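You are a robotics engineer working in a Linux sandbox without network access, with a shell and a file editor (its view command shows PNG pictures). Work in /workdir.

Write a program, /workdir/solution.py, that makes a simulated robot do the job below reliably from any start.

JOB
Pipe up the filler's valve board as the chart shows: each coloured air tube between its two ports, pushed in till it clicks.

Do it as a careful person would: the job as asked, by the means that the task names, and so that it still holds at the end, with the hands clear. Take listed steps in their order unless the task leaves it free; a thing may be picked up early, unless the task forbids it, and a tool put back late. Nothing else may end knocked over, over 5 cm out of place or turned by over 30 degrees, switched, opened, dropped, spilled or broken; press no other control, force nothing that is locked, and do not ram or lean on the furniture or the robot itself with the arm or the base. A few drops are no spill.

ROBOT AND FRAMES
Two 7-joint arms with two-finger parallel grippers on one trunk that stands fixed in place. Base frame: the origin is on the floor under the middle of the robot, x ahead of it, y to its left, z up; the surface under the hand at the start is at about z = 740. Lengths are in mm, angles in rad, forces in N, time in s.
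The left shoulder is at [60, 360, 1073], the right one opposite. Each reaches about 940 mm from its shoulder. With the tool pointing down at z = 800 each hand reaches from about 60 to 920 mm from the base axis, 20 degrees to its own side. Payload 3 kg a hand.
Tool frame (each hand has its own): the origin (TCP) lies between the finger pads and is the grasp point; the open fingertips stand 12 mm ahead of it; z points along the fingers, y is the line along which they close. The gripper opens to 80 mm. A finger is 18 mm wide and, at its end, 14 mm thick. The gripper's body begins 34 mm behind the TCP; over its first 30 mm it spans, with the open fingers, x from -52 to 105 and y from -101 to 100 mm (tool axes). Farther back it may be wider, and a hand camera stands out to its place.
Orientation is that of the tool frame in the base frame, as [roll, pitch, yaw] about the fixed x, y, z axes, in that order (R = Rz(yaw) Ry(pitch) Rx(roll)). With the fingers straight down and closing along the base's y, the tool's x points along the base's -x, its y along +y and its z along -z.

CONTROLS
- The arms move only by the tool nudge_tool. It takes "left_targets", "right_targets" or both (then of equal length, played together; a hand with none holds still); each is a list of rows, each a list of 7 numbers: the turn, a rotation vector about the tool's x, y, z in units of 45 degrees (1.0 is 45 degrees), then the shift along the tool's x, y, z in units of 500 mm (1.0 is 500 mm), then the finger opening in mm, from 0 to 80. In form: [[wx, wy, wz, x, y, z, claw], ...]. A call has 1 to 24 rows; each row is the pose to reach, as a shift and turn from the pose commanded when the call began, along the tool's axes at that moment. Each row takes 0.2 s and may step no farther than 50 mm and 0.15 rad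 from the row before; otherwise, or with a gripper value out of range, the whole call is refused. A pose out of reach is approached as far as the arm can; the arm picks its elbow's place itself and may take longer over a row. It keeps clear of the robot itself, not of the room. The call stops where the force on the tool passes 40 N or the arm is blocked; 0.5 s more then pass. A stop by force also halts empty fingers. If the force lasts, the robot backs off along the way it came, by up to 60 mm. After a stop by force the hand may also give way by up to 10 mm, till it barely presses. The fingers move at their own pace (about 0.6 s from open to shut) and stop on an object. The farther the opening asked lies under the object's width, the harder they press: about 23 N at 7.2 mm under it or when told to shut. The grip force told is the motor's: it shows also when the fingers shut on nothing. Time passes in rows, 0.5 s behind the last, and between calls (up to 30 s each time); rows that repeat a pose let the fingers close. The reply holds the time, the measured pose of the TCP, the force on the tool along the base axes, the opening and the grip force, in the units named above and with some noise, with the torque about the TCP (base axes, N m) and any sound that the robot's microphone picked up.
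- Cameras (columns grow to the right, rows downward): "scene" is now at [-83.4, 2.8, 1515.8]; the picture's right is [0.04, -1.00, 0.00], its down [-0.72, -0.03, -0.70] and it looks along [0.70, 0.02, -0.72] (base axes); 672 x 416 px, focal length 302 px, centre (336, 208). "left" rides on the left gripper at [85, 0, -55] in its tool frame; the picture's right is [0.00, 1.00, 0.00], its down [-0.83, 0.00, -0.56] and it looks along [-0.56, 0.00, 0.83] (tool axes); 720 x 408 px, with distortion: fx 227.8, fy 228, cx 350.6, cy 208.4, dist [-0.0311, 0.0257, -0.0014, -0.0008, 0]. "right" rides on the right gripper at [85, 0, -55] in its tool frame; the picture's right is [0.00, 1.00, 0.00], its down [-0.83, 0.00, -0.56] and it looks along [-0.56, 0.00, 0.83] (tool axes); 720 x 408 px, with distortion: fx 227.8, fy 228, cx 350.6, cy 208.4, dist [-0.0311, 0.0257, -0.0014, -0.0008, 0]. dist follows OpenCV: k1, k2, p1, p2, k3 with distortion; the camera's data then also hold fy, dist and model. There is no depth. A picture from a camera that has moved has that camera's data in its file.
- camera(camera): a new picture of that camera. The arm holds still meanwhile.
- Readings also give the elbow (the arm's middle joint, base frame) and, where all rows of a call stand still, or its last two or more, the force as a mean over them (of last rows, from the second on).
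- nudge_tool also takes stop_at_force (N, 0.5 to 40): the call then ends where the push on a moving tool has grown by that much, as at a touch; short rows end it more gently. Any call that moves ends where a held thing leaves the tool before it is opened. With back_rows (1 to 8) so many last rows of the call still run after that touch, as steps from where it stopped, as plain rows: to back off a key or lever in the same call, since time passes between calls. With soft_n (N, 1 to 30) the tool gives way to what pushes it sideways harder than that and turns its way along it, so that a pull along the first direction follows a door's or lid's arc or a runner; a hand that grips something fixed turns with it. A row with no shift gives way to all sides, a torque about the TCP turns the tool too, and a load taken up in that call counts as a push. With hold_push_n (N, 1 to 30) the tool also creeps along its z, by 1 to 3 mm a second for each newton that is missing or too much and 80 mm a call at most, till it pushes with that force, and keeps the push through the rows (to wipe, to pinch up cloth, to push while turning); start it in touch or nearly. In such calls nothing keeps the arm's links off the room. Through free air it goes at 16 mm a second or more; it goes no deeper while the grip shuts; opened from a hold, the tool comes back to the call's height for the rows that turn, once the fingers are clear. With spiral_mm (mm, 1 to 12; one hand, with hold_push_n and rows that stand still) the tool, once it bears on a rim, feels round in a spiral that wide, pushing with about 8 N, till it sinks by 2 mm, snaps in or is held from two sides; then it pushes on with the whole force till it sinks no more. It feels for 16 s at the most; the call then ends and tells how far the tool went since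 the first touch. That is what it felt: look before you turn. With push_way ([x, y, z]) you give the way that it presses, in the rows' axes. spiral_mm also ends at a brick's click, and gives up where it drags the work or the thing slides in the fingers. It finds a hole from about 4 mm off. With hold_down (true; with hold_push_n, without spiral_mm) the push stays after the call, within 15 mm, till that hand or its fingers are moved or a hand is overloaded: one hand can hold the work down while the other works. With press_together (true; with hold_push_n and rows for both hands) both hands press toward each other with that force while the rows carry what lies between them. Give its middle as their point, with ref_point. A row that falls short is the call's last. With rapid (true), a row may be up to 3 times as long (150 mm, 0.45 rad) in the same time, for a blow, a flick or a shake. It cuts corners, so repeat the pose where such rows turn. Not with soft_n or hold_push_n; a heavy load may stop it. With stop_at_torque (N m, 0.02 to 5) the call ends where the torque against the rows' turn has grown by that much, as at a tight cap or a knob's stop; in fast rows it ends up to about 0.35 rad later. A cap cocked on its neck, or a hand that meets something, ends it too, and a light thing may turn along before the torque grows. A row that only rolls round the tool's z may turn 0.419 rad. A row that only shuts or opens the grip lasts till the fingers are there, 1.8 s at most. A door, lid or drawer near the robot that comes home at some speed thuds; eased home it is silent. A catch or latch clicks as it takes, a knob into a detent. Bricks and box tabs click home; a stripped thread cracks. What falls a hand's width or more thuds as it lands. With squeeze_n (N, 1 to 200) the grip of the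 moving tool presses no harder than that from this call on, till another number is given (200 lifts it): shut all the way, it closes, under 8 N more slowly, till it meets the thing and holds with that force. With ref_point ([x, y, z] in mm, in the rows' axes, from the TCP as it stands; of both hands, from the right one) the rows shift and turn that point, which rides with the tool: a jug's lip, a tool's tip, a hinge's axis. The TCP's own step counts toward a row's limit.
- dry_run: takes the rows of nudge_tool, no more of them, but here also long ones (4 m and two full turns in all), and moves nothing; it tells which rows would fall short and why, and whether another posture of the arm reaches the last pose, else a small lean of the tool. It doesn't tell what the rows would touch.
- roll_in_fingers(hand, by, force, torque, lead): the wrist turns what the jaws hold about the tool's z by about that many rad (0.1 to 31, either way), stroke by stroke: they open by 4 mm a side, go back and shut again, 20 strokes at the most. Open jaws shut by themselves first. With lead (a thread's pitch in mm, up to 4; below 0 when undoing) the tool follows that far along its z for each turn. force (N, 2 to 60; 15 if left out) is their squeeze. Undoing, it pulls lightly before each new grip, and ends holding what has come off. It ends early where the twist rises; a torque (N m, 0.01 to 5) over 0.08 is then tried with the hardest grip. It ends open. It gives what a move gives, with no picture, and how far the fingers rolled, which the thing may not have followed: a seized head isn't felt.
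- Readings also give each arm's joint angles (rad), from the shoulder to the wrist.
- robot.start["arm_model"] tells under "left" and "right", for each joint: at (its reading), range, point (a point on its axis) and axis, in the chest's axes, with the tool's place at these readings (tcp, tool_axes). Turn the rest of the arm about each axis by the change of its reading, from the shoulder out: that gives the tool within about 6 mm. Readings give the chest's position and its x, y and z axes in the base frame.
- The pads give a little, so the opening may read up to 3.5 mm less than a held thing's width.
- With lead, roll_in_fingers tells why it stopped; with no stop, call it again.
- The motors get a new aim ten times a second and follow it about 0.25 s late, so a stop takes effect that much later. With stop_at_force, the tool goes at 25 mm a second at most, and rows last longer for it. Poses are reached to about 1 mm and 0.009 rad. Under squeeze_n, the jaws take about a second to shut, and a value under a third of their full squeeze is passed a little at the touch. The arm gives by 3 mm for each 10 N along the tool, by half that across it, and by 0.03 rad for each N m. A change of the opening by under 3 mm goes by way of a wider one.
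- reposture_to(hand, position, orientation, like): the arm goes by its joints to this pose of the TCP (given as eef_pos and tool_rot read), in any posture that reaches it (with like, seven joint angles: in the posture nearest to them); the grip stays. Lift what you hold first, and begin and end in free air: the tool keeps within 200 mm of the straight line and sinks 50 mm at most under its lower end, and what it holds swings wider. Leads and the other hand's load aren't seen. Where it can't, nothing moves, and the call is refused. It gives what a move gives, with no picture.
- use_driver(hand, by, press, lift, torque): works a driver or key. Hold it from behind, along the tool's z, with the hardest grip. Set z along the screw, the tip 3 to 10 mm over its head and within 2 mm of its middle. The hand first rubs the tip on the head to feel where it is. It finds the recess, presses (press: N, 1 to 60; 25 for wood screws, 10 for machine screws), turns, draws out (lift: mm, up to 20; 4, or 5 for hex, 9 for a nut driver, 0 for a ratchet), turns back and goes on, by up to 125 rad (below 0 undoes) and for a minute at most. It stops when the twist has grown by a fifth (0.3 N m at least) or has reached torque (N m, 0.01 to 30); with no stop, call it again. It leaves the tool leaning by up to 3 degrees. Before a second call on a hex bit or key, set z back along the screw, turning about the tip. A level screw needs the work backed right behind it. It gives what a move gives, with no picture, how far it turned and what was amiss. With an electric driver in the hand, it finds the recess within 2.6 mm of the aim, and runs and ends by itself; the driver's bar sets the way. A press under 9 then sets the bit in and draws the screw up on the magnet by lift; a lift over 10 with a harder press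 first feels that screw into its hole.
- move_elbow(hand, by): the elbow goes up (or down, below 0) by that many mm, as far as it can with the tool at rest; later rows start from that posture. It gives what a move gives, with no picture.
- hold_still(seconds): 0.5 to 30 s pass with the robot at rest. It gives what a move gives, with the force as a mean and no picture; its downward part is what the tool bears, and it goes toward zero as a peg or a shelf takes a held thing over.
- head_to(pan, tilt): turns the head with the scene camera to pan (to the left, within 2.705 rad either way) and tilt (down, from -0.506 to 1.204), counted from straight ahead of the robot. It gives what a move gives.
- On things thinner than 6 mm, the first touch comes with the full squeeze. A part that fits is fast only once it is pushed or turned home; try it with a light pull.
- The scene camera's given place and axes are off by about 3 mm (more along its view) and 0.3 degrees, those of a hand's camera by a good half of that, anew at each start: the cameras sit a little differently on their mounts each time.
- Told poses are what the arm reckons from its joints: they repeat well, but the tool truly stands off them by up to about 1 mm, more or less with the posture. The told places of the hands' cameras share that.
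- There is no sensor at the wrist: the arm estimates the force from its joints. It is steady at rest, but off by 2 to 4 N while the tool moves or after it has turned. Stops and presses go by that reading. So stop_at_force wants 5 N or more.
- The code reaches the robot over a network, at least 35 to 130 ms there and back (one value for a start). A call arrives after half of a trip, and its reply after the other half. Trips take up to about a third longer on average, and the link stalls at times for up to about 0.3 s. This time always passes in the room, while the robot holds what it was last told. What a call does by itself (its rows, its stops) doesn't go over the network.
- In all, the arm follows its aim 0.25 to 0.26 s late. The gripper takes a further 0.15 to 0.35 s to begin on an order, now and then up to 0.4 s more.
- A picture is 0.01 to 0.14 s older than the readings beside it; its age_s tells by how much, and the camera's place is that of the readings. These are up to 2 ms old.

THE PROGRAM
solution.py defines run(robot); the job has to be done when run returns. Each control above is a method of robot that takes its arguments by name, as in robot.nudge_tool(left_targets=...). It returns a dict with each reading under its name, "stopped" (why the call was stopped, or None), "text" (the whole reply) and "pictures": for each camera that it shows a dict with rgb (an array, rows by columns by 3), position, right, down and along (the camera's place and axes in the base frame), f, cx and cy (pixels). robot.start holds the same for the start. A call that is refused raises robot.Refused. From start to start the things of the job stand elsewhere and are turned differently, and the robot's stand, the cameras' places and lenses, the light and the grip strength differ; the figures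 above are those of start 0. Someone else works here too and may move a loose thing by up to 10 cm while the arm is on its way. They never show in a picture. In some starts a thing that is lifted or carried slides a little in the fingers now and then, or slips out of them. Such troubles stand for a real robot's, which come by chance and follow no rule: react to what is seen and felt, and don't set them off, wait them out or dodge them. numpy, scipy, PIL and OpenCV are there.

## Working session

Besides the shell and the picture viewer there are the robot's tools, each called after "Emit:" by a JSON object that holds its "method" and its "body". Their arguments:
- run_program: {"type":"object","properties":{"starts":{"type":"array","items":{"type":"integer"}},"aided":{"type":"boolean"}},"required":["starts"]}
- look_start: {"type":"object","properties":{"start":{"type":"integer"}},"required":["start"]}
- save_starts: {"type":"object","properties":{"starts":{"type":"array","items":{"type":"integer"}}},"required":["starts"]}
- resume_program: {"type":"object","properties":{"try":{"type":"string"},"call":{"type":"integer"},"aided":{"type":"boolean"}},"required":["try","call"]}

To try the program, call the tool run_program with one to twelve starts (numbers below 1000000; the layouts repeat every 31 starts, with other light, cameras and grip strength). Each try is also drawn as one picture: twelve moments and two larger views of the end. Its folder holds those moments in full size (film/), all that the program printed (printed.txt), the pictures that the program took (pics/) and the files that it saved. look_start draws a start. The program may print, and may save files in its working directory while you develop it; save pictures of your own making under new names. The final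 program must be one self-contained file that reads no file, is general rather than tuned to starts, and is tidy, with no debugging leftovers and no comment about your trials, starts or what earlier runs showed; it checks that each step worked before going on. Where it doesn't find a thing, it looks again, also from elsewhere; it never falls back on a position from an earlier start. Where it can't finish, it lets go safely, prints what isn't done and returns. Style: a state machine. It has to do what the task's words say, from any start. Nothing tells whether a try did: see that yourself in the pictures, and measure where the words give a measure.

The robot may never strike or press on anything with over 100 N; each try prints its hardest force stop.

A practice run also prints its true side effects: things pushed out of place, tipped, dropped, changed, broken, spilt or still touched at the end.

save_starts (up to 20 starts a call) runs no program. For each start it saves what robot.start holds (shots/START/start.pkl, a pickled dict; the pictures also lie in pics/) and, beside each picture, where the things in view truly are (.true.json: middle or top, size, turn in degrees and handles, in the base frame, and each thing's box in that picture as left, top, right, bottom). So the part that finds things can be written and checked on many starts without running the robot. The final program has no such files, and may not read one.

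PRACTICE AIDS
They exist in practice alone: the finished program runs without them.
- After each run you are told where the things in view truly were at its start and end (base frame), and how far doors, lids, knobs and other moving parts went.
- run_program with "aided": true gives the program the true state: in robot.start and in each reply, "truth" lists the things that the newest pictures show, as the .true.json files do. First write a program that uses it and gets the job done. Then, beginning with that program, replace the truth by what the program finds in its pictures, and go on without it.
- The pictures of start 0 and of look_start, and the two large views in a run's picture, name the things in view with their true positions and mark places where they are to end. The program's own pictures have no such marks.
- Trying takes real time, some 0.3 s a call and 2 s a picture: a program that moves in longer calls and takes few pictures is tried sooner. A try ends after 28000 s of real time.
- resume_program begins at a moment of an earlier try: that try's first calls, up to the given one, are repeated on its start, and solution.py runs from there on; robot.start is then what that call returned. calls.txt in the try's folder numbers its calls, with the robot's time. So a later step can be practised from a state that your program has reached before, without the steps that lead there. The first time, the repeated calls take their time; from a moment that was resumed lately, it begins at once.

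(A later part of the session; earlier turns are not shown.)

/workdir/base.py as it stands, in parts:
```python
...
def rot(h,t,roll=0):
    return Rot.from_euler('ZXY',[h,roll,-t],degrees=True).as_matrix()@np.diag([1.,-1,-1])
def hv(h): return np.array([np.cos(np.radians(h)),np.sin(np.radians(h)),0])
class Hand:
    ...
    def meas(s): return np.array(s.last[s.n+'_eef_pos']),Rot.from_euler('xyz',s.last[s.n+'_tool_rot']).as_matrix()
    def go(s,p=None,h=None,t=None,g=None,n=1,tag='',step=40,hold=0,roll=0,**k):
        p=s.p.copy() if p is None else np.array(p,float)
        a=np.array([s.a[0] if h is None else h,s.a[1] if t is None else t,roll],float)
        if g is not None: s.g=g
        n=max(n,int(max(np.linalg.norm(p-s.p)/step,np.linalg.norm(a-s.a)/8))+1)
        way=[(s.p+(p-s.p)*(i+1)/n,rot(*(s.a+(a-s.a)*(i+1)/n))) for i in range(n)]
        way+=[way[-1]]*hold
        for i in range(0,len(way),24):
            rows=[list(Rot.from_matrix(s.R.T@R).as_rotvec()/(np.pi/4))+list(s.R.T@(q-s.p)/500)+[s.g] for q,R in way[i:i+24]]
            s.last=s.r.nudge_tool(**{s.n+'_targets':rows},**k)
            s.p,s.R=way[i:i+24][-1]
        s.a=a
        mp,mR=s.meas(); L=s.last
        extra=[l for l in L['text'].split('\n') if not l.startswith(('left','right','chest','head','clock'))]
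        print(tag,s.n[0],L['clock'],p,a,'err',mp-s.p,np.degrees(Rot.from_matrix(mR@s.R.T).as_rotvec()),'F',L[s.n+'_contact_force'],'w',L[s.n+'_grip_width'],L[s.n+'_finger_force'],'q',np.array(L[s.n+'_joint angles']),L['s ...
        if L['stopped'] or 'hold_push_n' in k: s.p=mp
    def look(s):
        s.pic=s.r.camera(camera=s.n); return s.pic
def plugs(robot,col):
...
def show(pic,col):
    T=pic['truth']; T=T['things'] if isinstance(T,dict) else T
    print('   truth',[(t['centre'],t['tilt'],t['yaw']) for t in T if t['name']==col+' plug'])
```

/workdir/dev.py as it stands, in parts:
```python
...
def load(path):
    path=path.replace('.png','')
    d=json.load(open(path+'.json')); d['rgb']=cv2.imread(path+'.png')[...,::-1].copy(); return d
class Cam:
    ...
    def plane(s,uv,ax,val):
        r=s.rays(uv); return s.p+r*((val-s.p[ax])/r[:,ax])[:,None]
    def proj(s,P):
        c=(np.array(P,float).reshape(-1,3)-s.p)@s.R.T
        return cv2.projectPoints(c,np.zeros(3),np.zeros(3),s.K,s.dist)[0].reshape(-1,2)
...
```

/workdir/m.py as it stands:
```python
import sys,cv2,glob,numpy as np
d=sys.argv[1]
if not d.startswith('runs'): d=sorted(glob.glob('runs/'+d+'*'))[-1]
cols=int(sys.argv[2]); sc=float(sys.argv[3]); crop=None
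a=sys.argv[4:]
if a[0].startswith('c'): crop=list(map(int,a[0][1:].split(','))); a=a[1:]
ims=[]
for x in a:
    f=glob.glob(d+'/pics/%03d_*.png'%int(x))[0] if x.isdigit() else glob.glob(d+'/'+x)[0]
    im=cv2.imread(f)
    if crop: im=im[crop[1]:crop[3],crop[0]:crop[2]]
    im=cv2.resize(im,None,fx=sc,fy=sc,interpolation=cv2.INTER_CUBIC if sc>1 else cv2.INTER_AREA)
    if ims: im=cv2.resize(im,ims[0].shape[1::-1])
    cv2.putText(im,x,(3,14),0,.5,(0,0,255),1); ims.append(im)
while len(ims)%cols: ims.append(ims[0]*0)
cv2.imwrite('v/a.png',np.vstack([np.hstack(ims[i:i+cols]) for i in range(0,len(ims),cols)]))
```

View /workdir/v/a.png

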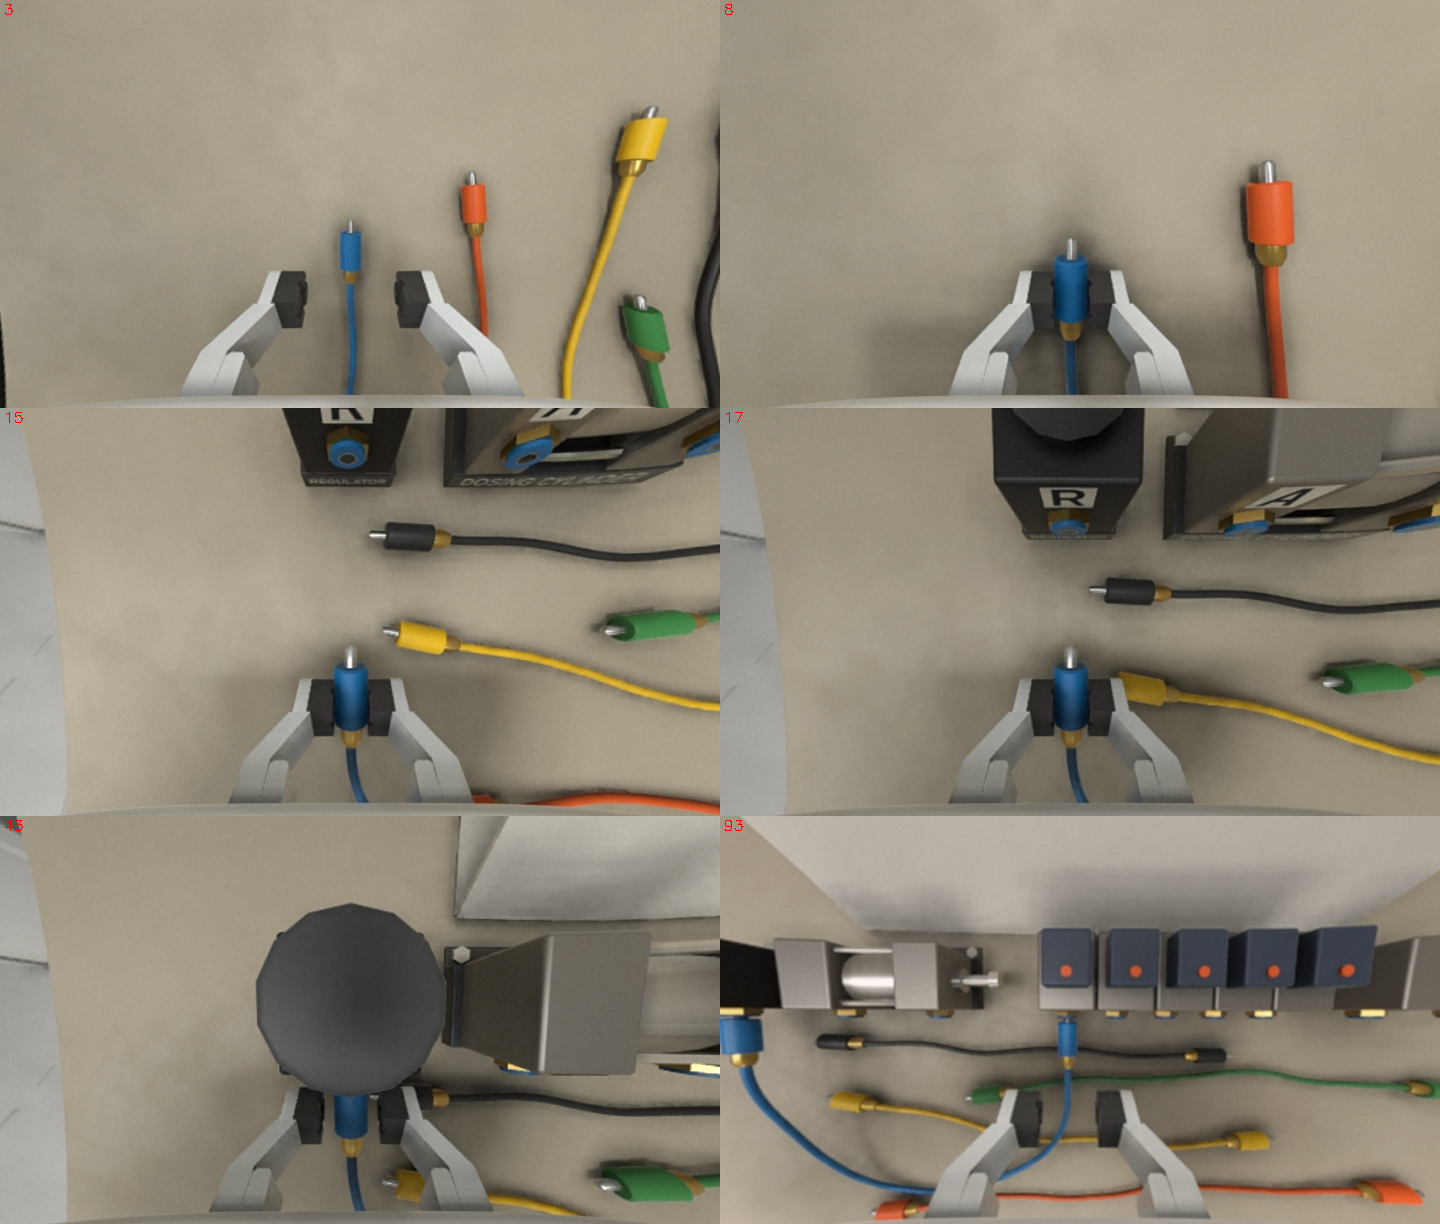

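```bash
cd /workdir; cat > t.py <<'EOF'
from dev import *
import itertools,pickle
PAT=np.array([320,245,175,76,38,0,-38,-76,-155,-210.])
def blobs(c):
    f=c.rgb.astype(np.float32); b=np.minimum(f[...,2]-f[...,0],2.0*(f[...,1]-f[...,0])+10)
    b=cv2.GaussianBlur(b,(0,0),1.5)
    n,l,st,ce=cv2.connectedComponentsWithStats((b>12).astype(np.uint8))
    uv=[ce[i] for i in range(1,n) if 4<st[i,4]<150]
    return c.plane(uv,2,779)[:,:2]
out={}
for i in range(31):
    P=np.vstack([blobs(Cam(f'shots/{i}/pics/000_{h}')) for h in('left','right')]); P=P[(P[:,0]>600)&(P[:,0]<900)&(abs(P[:,1])<600)]
    best=(0,)
    for a in np.radians(np.arange(-25,25,.5)):
        u=np.array([-np.sin(a),np.cos(a)])
        for p in P:
            M=p+PAT[:,None]*u; d=np.linalg.norm(M[:,None]-P,axis=2).min(1); s=np.exp(-d*d/50).sum()
            if s>best[0]: best=(s,a,p,u,M)
    s,a,p,u,M=best; n=np.array([u[1],-u[0]])
    Q=np.array([P[np.linalg.norm(P-m,axis=1)<12].mean(0) if (np.linalg.norm(P-m,axis=1)<12).any() else m*np.nan for m in M])
    T={}
    for c in ('scene','left','right'):
        for t in json.load(open(f'shots/{i}/pics/000_{c}.true.json'))['things']: T[(t['name'],tuple(t['centre']))]=t
    ky=max(k[1][1] for k in T if 'plug' not in k[0] and 'tube' not in k[0])
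    out[i]=(p,a)
    print(i,'%.0f %.1f (%d,%d) kit %d'%(s,np.degrees(a),*p,M[-1,1]-ky),'%.0f'%np.nanmax(abs((Q-M)@u)),' '.join(c+':'+','.join('%d'%((p-k[1][:2])@n) for k in sorted(T,key=lambda k:-k[1][1]) if k[0].startswith(c) and 'plug' in k[0]) for c in ('bla','g','y','o','blu')))
pickle.dump(out,open('boards.pkl','wb'))
EOF
python3 t.py
```

```text
0 9 0.0 (756,3) kit 133 4 bla:21,33 g:71,62 y:78,116 o:187,159 blu:274,299
1 9 0.0 (757,-45) kit 134 6 bla:35,88 g:133,109 y:43,172 o:140,231 blu:169,287
2 10 0.0 (756,-45) kit 134 2 bla:35,151 g:133,118 y:121,48 o:196,256 blu:252,195
3 9 0.0 (760,-44) kit 135 5 bla:58,41 g:39,7 y:92,154 o:195,252 blu:118,187
4 9 0.0 (758,-46) kit 133 5 bla:98,9 g:28,61 y:158,186 o:153,204 blu:267,253
5 10 0.0 (755,-44) kit 135 3 bla:39,85 g:116,91 y:25,39 o:119,20 blu:298,245
6 10 0.0 (757,-44) kit 135 3 bla:56,44 g:133,112 y:65,170 o:186,200 blu:245,275
7 10 0.0 (758,-43) kit 136 2 bla:113,69 g:43,130 y:109,195 o:183,83 blu:272,277
8 10 0.0 (760,4) kit 134 3 bla:61,42 g:74,129 y:235,51 o:83,208 blu:297,259
9 10 0.0 (758,-45) kit 134 3 bla:61,81 g:24,9 y:113,17 o:196,204 blu:232,294
10 9 0.0 (758,-46) kit 133 3 bla:69,51 g:123,111 y:32,37 o:193,211 blu:245,264
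11 10 0.0 (757,-45) kit 134 6 bla:35,22 g:115,167 y:141,152 o:189,240 blu:195,288
12 9 0.0 (757,1) kit 131 4 bla:63,86 g:122,30 y:140,167 o:239,178 blu:183,239
13 10 0.5 (762,-95) kit 134 3 bla:134,41 g:358,34 y:63,152 o:205,239 blu:252,275
14 10 0.0 (758,5) kit 135 3 bla:43,37 g:121,105 y:125,143 o:244,195 blu:245,270
15 10 0.5 (809,-145) kit 134 3 bla:38,26 g:113,145 y:77,61 o:211,280 blu:144,220
16 10 0.0 (755,-47) kit 132 3 bla:51,42 g:93,83 y:69,145 o:246,223 blu:184,238
17 9 0.0 (753,3) kit 133 5 bla:36,71 g:235,148 y:106,160 o:267,195 blu:174,237
18 9 0.0 (759,-43) kit 136 4 bla:89,45 g:46,-8 y:227,157 o:137,262 blu:236,302
19 10 0.0 (754,-42) kit 137 2 bla:40,156 g:26,81 y:141,139 o:186,176 blu:320,233
20 10 0.0 (760,-46) kit 133 3 bla:33,30 g:102,157 y:148,140 o:188,243 blu:216,204
21 9 -0.5 (760,-47) kit 132 4 bla:124,25 g:44,67 y:99,40 o:202,276 blu:246,207
22 10 0.0 (757,-146) kit 133 3 bla:86,46 g:113,124 y:149,29 o:141,200 blu:259,237
23 10 0.5 (758,-45) kit 134 3 bla:39,126 g:125,47 y:40,128 o:281,204 blu:224,115
24 10 0.5 (756,-44) kit 135 2 bla:32,21 g:130,112 y:89,102 o:190,187 blu:259,306
25 10 0.0 (755,-45) kit 134 6 bla:20,12 g:-10,105 y:183,157 o:190,172 blu:270,272
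26 10 0.0 (756,-47) kit 132 3 bla:78,38 g:11,111 y:99,219 o:140,161 blu:188,244
27 10 0.0 (759,5) kit 135 4 bla:68,161 g:139,28 y:238,171 o:149,333 blu:323,255
28 9 0.5 (759,-44) kit 135 4 bla:23,40 g:121,77 y:118,165 o:173,260 blu:270,300
29 9 0.5 (761,-44) kit 135 4 bla:64,136 g:25,24 y:157,164 o:94,211 blu:197,233
30 10 0.0 (757,-93) kit 136 3 bla:59,0 g:5,19 y:134,11 o:208,267 blu:225,192
```

```bash
cd /workdir; python3 - <<'EOF'
s=open('base.py').read()
s=s.replace("""        print(tag,s.n[0],L['clock'],p,a,'err',mp-s.p,np.degrees(Rot.from_matrix(mR@s.R.T).as_rotvec()),'F',L[s.n+'_contact_force'],'w',L[s.n+'_grip_width'],L[s.n+'_finger_force'],'q',np.array(L[s.n+'_joint angles']),L['stopped'],extra)""",
"""        if tag!='': print(tag,s.n[0],L['clock'],mp,'err',mp-s.p,'F',L[s.n+'_contact_force'],'w',L[s.n+'_grip_width'],L['stopped'],extra)""")
s=s.replace("    def look(s):","""    def fk(s,q):
        m=s.r.start['arm_model'][s.n]; R=np.eye(3); t=np.array(s.r.start['chest position']); ax=[];pt=[]
        Rs=Rot.from_rotvec(np.array(m['axis'])*(q-np.array(m['at']))[:,None]).as_matrix()
        for r,a,p in zip(Rs,m['axis'],m['point']):
            ax.append(R@a); pt.append(R@p+t); t=t+R@(p-r@p); R=R@r
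        p=R@m['tcp']+t; ax=np.array(ax)
        return p,R@np.array(m['tool_axes']).T,np.r_[np.cross(ax,p-pt).T/300,ax.T]
    def ik(s,p,a):
        R=rot(*a); rg=np.array(s.r.start['arm_model'][s.n]['range']); az=-s.sg*np.arctan2(p[1]-360*s.sg,p[0]-60)
        q=np.array([az,.5,0,2,0,.7,az+np.radians(s.sg*a[0]-180)])
        for i in range(40):
            P,Q,J=s.fk(q); e=np.r_[(p-P)/300,Rot.from_matrix(R@Q.T).as_rotvec()]
            w=np.array([0,0,1,0,1,0,0.])*1e-4; over=q-np.clip(q,rg[:,0]+.25,rg[:,1]-.25); wl=(over!=0)*.1
            d=np.linalg.solve(J.T@J+np.diag(w+wl+1e-4),J.T@e-w*q-wl*over); q=q+d/max(1,abs(d).max()/.4)
        return q,np.linalg.norm(e)
    def rep(s,p,h,t):
        p=np.array(p,float); a=np.array([h,t,0.]); q,e=s.ik(p,a); t0=s.last['clock']
        try: s.last=s.r.reposture_to(hand=s.n,position=list(p),orientation=list(Rot.from_matrix(rot(*a)).as_euler('xyz')),like=list(q))
        except s.r.Refused as x: print('refused',x); return
        s.p,s.a,s.R=p,a,rot(*a); mp,mR=s.meas()
        print('rep',t0,s.last['clock'],'%.3f'%e,q,np.array(s.last[s.n+'_joint angles'])-q,mp-p,s.last['stopped'])
    def look(s):""")
open('base.py','w').write(s)
EOF
cat > e.py <<'EOF'
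def run(robot):
    L=Hand(robot,'left');R=Hand(robot,'right')
    Z=np.array([0,0,1.]);X=hv(0)
    R.rep([400,-400,1050],-180,0)
    off=lambda h:-3*hv(h)+8*Z
    H=L
    c,h,_,_=plugs(robot,'blue')[0]; c[2]=747.5
    H.rep(c+off(h)+60*Z,h,20);H.go(g=30,n=3,tag='open');H.look()
    H.go(c+off(h),step=15,hold=1,tag='down')
    H.go(g=0,n=3,tag='shut');show(H.look(),'blue')
    H.go(H.p+80*Z,step=20)
    port=np.array([758.6,80.8,779.0])
    H.rep(port-120*X+off(0)+50*Z,0,20);show(H.look(),'blue')
    H.go(port-100*X+off(0),step=25);H.look()
    for dy,dz in [(0,4),(0,3),(0,2),(0,1),(0,-1),(0,-2),(0,-3),(3,0),(2,0),(-2,0)]:
        o=np.array([0,dy,dz])+off(0)+port
        H.go(o-27*X,step=15,hold=2)
        H.go(o-16*X,step=2,hold=2,tag=(dy,dz));show(H.look(),'blue')
        H.go(o-29*X,step=3)
    o=np.array([0,1,3])+off(0)+port
    H.go(o-25*X,step=15,hold=2);show(H.look(),'blue')
    H.go(n=3,hold_push_n=18,spiral_mm=5,push_way=list(H.R.T@X),tag='spiral');show(H.look(),'blue')
    H.go(n=2,tag='after')
    H.go(g=26,n=3,tag='open'); H.go(H.p+80*Z-20*X)
    H.rep([700,130,850],0,35); H.go(g=0,n=3);H.look()
    H.go([748,130,790]);H.go([748,130,756],step=8,hold=1,tag='rake');H.look()
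    H.go([690,130,756],step=10,tag='rake');H.look()
    H.go([600,130,756],step=10,tag='rake');H.look()
    H.go([560,130,950]);H.look()
    for c in ('black','green','yellow'): plugs(robot,c)
    print(' '*2000)
EOF
cat base.py e.py > solution.py
```

```text
(no output)
```

Emit:
{"method": "run_program", "body": {"starts": [0], "aided": true}}

```text
start 0: the program ran to its end; ended at 91 s after 75 calls; force stops 0; side effects: none; picture: runs/005_start0/film.png
truly, at the start (base frame, mm): blue air tube middle [469.0, -11.0, 743.0]; blue plug middle [482.0, 220.0, 747.0], turned 176.0 degrees; blue plug middle [457.0, -241.0, 747.0], turned -2.0 degrees; orange air tube middle [583.0, 18.0, 743.0]; orange plug middle [569.0, 248.0, 747.0], turned 4.0 degrees; orange plug middle [597.0, -212.0, 747.0], turned -175.0 degrees; yellow air tube middle [646.0, 96.0, 744.0]; yellow plug middle [678.0, 284.0, 747.0], turned 168.0 degrees; yellow plug middle [640.0, -93.0, 747.0], turned 6.0 degrees; green air tube middle [699.0, -44.0, 744.0]; green plug middle [685.0, 156.0, 747.0], turned 9.0 degrees; green plug middle [694.0, -244.0, 747.0], turned 177.0 degrees; black air tube middle [727.0, 121.0, 744.0]; black plug middle [735.0, 292.0, 748.0], turned 168.0 degrees; black plug middle [723.0, -50.0, 748.0], turned 153.0 degrees; piston middle [681.0, -340.0, 802.0], turned -90.0 degrees
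truly, at the end (base frame, mm): blue air tube middle [568.0, -38.0, 750.0]; blue plug middle [745.0, 81.0, 777.0], turned 69.0 degrees; blue plug middle [454.0, -231.0, 748.0], turned 154.0 degrees; orange air tube middle [581.0, 18.0, 743.0]; orange plug middle [570.0, 248.0, 748.0], turned 6.0 degrees; orange plug middle [598.0, -212.0, 748.0], turned -179.0 degrees; yellow air tube middle [598.0, 102.0, 744.0]; yellow plug middle [610.0, 288.0, 748.0], turned -13.0 degrees; yellow plug middle [637.0, -83.0, 748.0], turned -167.0 degrees; green air tube middle [639.0, -37.0, 744.0]; green plug middle [597.0, 159.0, 748.0], turned 7.0 degrees; green plug middle [693.0, -231.0, 748.0], turned -162.0 degrees; black air tube middle [627.0, 121.0, 744.0]; black plug middle [674.0, 277.0, 748.0], turned -31.0 degrees; black plug middle [664.0, -37.0, 748.0], turned -151.0 degrees; check valve middle [547.0, -400.0, 763.0], turned 90.0 degrees
9 756.2] err [-0.3 -0.1  0.2] F [0.9, -2.8, 2.9] w 0.0 None []
[(array([674., 277., 748.]), np.float64(58.57043438516149), 90, -31.0), (array([664., -37., 748.]), np.float64(-60.94539590092286), 90, -151.0)]
[(array([597., 159., 748.]), np.float64(98.13010235415598), 90, 7.0), (array([ 693., -231.,  748.]), np.float64(-73.30075576600639), 90, -162.0)]
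[(array([610., 288., 748.]), np.float64(73.30075576600639), 90, -13.0), (array([637., -83., 748.]), np.float64(-73.30075576600639), 90, -167.0)]
```

```bash
cd /workdir; D=$(ls -d runs/* | tail -1); cat $D/printed.txt | sed 's/np.float64//g' | cut -c1-420; ls $D/pics/*.png | xargs -n1 basename | sed 's/.png//;s/eft//;s/ight//' | tr '\n' ' '
```

```text
rep 0.0 2.5 0.000 [-0.12 -0.63 -0.    2.72  0.    1.05 -0.12] [ 0.01  0.   -0.01  0.   -0.01 -0.    0.01] [ 0.2 -0.6 -0.4] None
[(array([482., 220., 747.]), (87.27368900609373), 90, 176.0), (array([ 457., -241.,  747.]), (-92.86240522611175), 90, -2.0)]
rep 0.0 4.5 0.000 [ 0.64  0.29 -0.24  2.47 -0.49  0.58 -0.78] [-0.03 -0.    0.02 -0.   -0.01  0.01  0.01] [-0.36  0.1  -0.1 ] None
open l 6.3 [481.6 217.2 815.5] err [-0.26  0.2   0.  ] F [2.8, -2.6, 1.6] w 29.7 None []
down l 8.2 [481.3 216.9 755.6] err [-0.56 -0.1   0.1 ] F [1.8, -3.2, 2.3] w 29.7 None []
shut l 10.0 [481.3 216.9 755.6] err [-0.56 -0.1   0.1 ] F [1.7, -3.4, 2.3] w 14.0 None []
   truth [([481.0, 220.0, 748.0], 90, 176.0), ([457.0, -241.0, 747.0], 90, -2.0)]
rep 11.7 14.8 0.000 [ 0.73  0.56 -0.27  2.09 -0.13  0.21 -2.5 ] [ 0.02  0.   -0.01 -0.    0.03  0.   -0.02] [-0.2 -0.4  0.5] None
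   truth [([638.0, 80.0, 829.0], 90, 91.0), ([455.0, -260.0, 748.0], 90, -178.0)]
(0, 4) l 20.4 [734.5  80.9 790.1] err [-5.1  0.1 -0.9] F [-13.2, -2.1, 2.2] w 14.0 None []
   truth [([737.0, 81.0, 782.0], 90, 93.0), ([453.0, -237.0, 748.0], 90, -1.0)]
(0, 3) l 25.7 [736.9  81.1 787.2] err [-2.7  0.3 -2.8] F [-3.4, -2.3, -1.2] w 14.0 None []
   truth [([739.0, 81.0, 779.0], 87, 104.0), ([453.0, -236.0, 748.0], 90, -15.0)]
(0, 2) l 30.9 [737.4  81.3 787.9] err [-2.2  0.5 -1.1] F [-6.0, -2.4, 0.6] w 14.1 None []
   truth [([740.0, 81.0, 780.0], 86, 110.0), ([453.0, -236.0, 748.0], 90, -16.0)]
(0, 1) l 36.0 [737.6  81.1 787.9] err [-2.   0.3 -0.1] F [-6.5, -0.7, 3.1] w 14.1 None []
   truth [([740.0, 81.0, 780.0], 86, 109.0), ([453.0, -235.0, 748.0], 90, -16.0)]
(0, -1) l 41.1 [737.8  81.1 786.7] err [-1.8  0.3  0.7] F [-6.0, -2.7, 2.6] w 14.0 None []
   truth [([740.0, 81.0, 778.0], 89, 97.0), ([453.0, -235.0, 748.0], 90, 2.0)]
(0, -2) l 46.2 [737.8  81.1 785.7] err [-1.8  0.3  0.7] F [-5.6, -3.4, 2.8] w 14.0 None []
   truth [([740.0, 81.0, 778.0], 91, 85.0), ([453.0, -234.0, 748.0], 90, 151.0)]
(0, -3) l 51.3 [735.7  80.3 784.1] err [-3.9 -0.5  0.1] F [-10.9, -1.8, 3.7] w 14.0 None []
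   truth [([738.0, 80.0, 776.0], 91, 86.0), ([453.0, -234.0, 748.0], 90, 138.0)]
(3, 0) l 56.4 [737.   81.5 785.5] err [-2.6 -2.3 -1.5] F [-3.9, -7.2, -2.8] w 14.0 None []
   truth [([739.0, 81.0, 777.0], 92, 75.0), ([453.0, -234.0, 748.0], 90, 157.0)]
(2, 0) l 61.5 [737.3  81.3 785.6] err [-2.3 -1.5 -1.4] F [-2.3, -3.5, 1.7] w 14.0 None []
   truth [([739.0, 81.0, 777.0], 92, 78.0), ([453.0, -234.0, 748.0], 90, 158.0)]
(-2, 0) l 66.6 [737.9  81.2 785.6] err [-1.7  2.4 -1.4] F [-5.9, 0.2, 2.4] w 14.0 None []
   truth [([740.0, 81.0, 777.0], 92, 80.0), ([453.0, -233.0, 748.0], 90, 157.0)]
   truth [([733.0, 82.0, 781.0], 92, 78.0), ([453.0, -233.0, 748.0], 90, 158.0)]
spiral l 73.7 [743.9  81.1 787.1] err [13.3 -0.7 -2.9] F [-0.1, -2.6, 1.2] w 14.0 stopped in row 3 (left hand): it sank and bears again, or is held from two sides; the commanded pose is now the measured one ['the left tool went since the first touch: [8.8, -0.2, -1.1]', 'heard: snap', 'stopped in row 3 (left hand): it sank and bears again, or is held from two sides; the commanded pose is now the measured one']
   truth [([746.0, 81.0, 779.0], 88, 105.0), ([454.0, -231.0, 748.0], 90, 154.0)]
after l 74.8 [743.9  81.1 787.1] err [0. 0. 0.] F [0.7, -2.9, 0.8] w 14.0 None []
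open l 76.5 [743.9  81.1 787.1] err [0. 0. 0.] F [2.0, -2.6, 1.5] w 26.0 None []
rep 77.7 79.2 0.000 [ 0.83  0.68 -0.47  2.06  0.02 -0.09 -2.64] [-0.01 -0.    0.    0.   -0.07 -0.    0.07] [ 0.  -0.2  0.2] None
rake l 83.8 [747.9 130.5 756.4] err [-0.1  0.5  0.4] F [2.3, -3.4, 3.2] w 0.0 None []
rake l 85.7 [690.3 129.5 756.2] err [ 0.3 -0.5  0.2] F [2.9, -2.5, 3.3] w 0.0 None []
rake l 88.4 [599.7 129.9 756.2] err [-0.3 -0.1  0.2] F [0.9, -2.8, 2.9] w 0.0 None []
[(array([674., 277., 748.]), (58.57043438516149), 90, -31.0), (array([664., -37., 748.]), (-60.94539590092286), 90, -151.0)]
[(array([597., 159., 748.]), (98.13010235415598), 90, 7.0), (array([ 693., -231.,  748.]), (-73.30075576600639), 90, -162.0)]
[(array([610., 288., 748.]), (73.30075576600639), 90, -13.0), (array([637., -83., 748.]), (-73.30075576600639), 90, -167.0)]
                                                                                                                                                                                                                                                                                                                                                                                                                                    
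000_l 000_r 000_scene 002_scene 005_l 009_l 013_l 015_l 019_l 024_l 029_l 034_l 039_l 044_l 049_l 054_l 059_l 064_l 067_l 070_l 077_l 080_l 083_l 085_l 087_l 088_scene 089_scene 090_scene 
```

```bash
cd /workdir; python3 m.py 005 2 0.9 15 80 85 87
```

```text
(no output)
```

View /workdir/v/a.png

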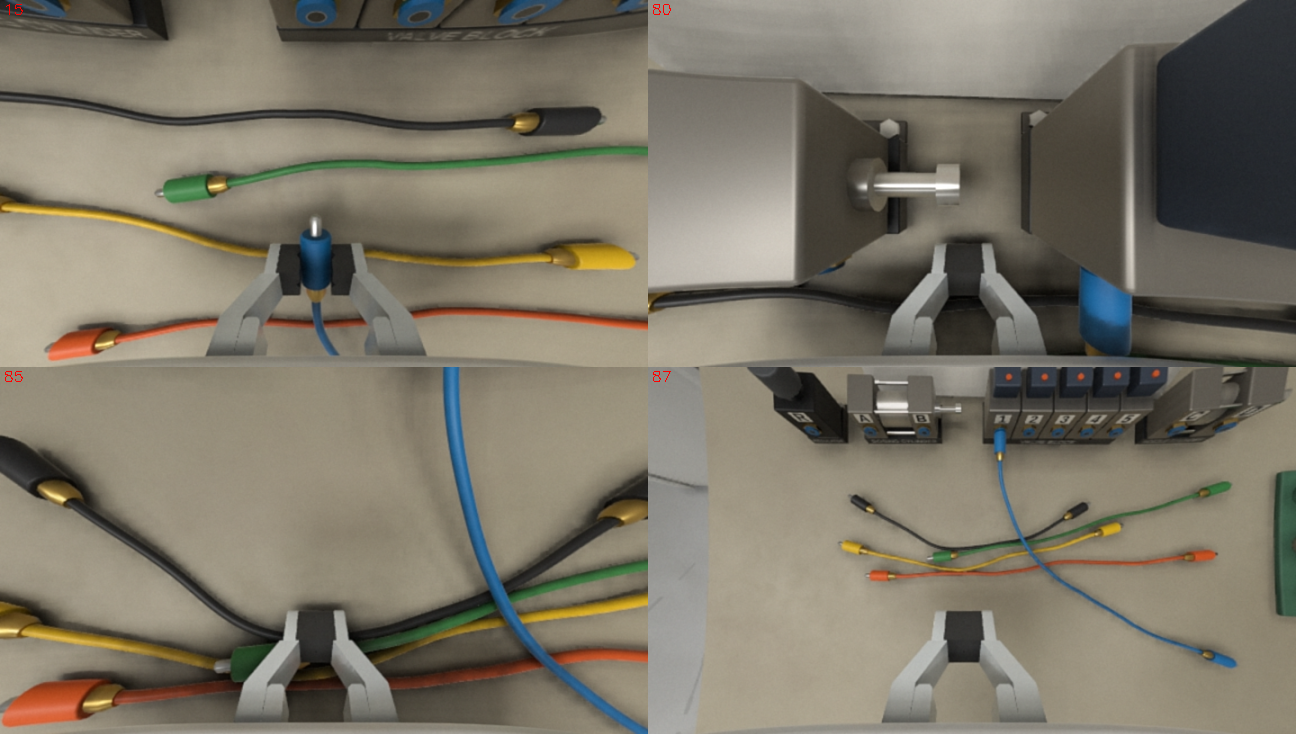

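```bash
cd /workdir
cat > t.py <<'EOF'
from dev import *
S={};T=[];bl=[]
for i in range(31):
  for h in('left','right'):
    c=Cam(f'shots/{i}/pics/000_{h}')
    X,Y=np.meshgrid(np.arange(520,740,5),np.arange(-150,300,5)); uv=c.proj(np.c_[X.ravel(),Y.ravel(),X.ravel()*0+740]).astype(int)
    uv=uv[(uv[:,0]>0)&(uv[:,0]<720)&(uv[:,1]>0)&(uv[:,1]<260)]
    t=np.median(c.rgb[uv[:,1],uv[:,0]],axis=0); 
    g=cv2.cvtColor(c.rgb,cv2.COLOR_RGB2GRAY).astype(float)
    noise=np.median(abs(g-cv2.GaussianBlur(g,(0,0),1.5)))*1.5
    p=g[262:282,228:250].mean(1); sharp=abs(np.diff(p)).max()/(np.ptp(p))
    T.append([*t,t[0]/t[1],t[2]/t[1],noise,sharp]); bl.append((sharp,i,h))
    for th in json.load(open(f'shots/{i}/pics/000_{h}.true.json'))['things']:
        if 'plug' in th['name']:
            u,v=c.proj(np.array(th['centre'])+[0,0,.5])[0]
            if 3<u<716 and 3<v<260:
                f=cv2.getRectSubPix(c.rgb,(3,3),(u,v)).reshape(-1,3).mean(0)/t
                a=f[0]-(f[1]+f[2])/2; b=(f[1]-f[2])*.866
                S.setdefault(th['name'],[]).append([*f,np.degrees(np.arctan2(b,a)),np.hypot(a,b),np.hypot(a,b)/f.max()])
print(np.percentile(T,[0,10,50,90,100],axis=0))
for k,v in S.items(): print(k,len(v));print(np.percentile(v,[2,50,98],axis=0))
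print([(i,h[0],round(float(s),2)) for s,i,h in sorted(bl)[:10]])
T=np.array(T); print([(int(j//2),int(j%2)) for j in (T[:,1].argmin(),T[:,1].argmax(),T[:,4].argmin(),T[:,4].argmax(),T[:,5].argmax())])
EOF
python3 t.py
```

```text
[[120.   109.    84.     0.97   0.77   0.83   0.2 ]
 [135.2  124.4  101.5    1.05   0.79   1.     0.26]
 [163.   148.5  122.5    1.1    0.83   1.68   0.35]
 [176.9  162.6  141.     1.14   0.87   2.62   0.5 ]
 [255.   250.   205.     1.19   0.92   3.11   0.76]]
blue plug 91
[[   0.23    0.56    0.85 -148.9     0.5     0.53]
 [   0.33    0.76    1.29 -147.25    0.83    0.65]
 [   0.45    0.94    1.53 -145.79    1.02    0.71]]
orange plug 104
[[ 0.96  0.48  0.26 12.24  0.55  0.55]
 [ 1.27  0.62  0.39 14.16  0.79  0.61]
 [ 1.51  0.77  0.55 18.66  0.95  0.69]]
yellow plug 117
[[ 1.03  0.94  0.25 48.79  0.6   0.55]
 [ 1.34  1.17  0.42 49.98  0.86  0.63]
 [ 1.51  1.32  0.53 53.88  1.08  0.76]]
green plug 120
[[  0.34   0.58   0.35  97.27   0.21   0.32]
 [  0.45   0.83   0.57 138.34   0.33   0.4 ]
 [  0.55   0.97   0.7  142.91   0.39   0.45]]
black plug 124
[[   0.27    0.27    0.28 -145.41    0.01    0.03]
 [   0.39    0.4     0.44 -133.24    0.06    0.13]
 [   0.49    0.5     0.55   44.5     0.09    0.17]]
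[(0, 'r', 0.2), (7, 'r', 0.2), (19, 'r', 0.24), (14, 'r', 0.24), (4, 'r', 0.24), (1, 'r', 0.26), (5, 'r', 0.26), (7, 'l', 0.27), (5, 'l', 0.28), (30, 'l', 0.28)]
[(11, 0), (9, 1), (11, 0), (15, 0), (30, 1)]
```

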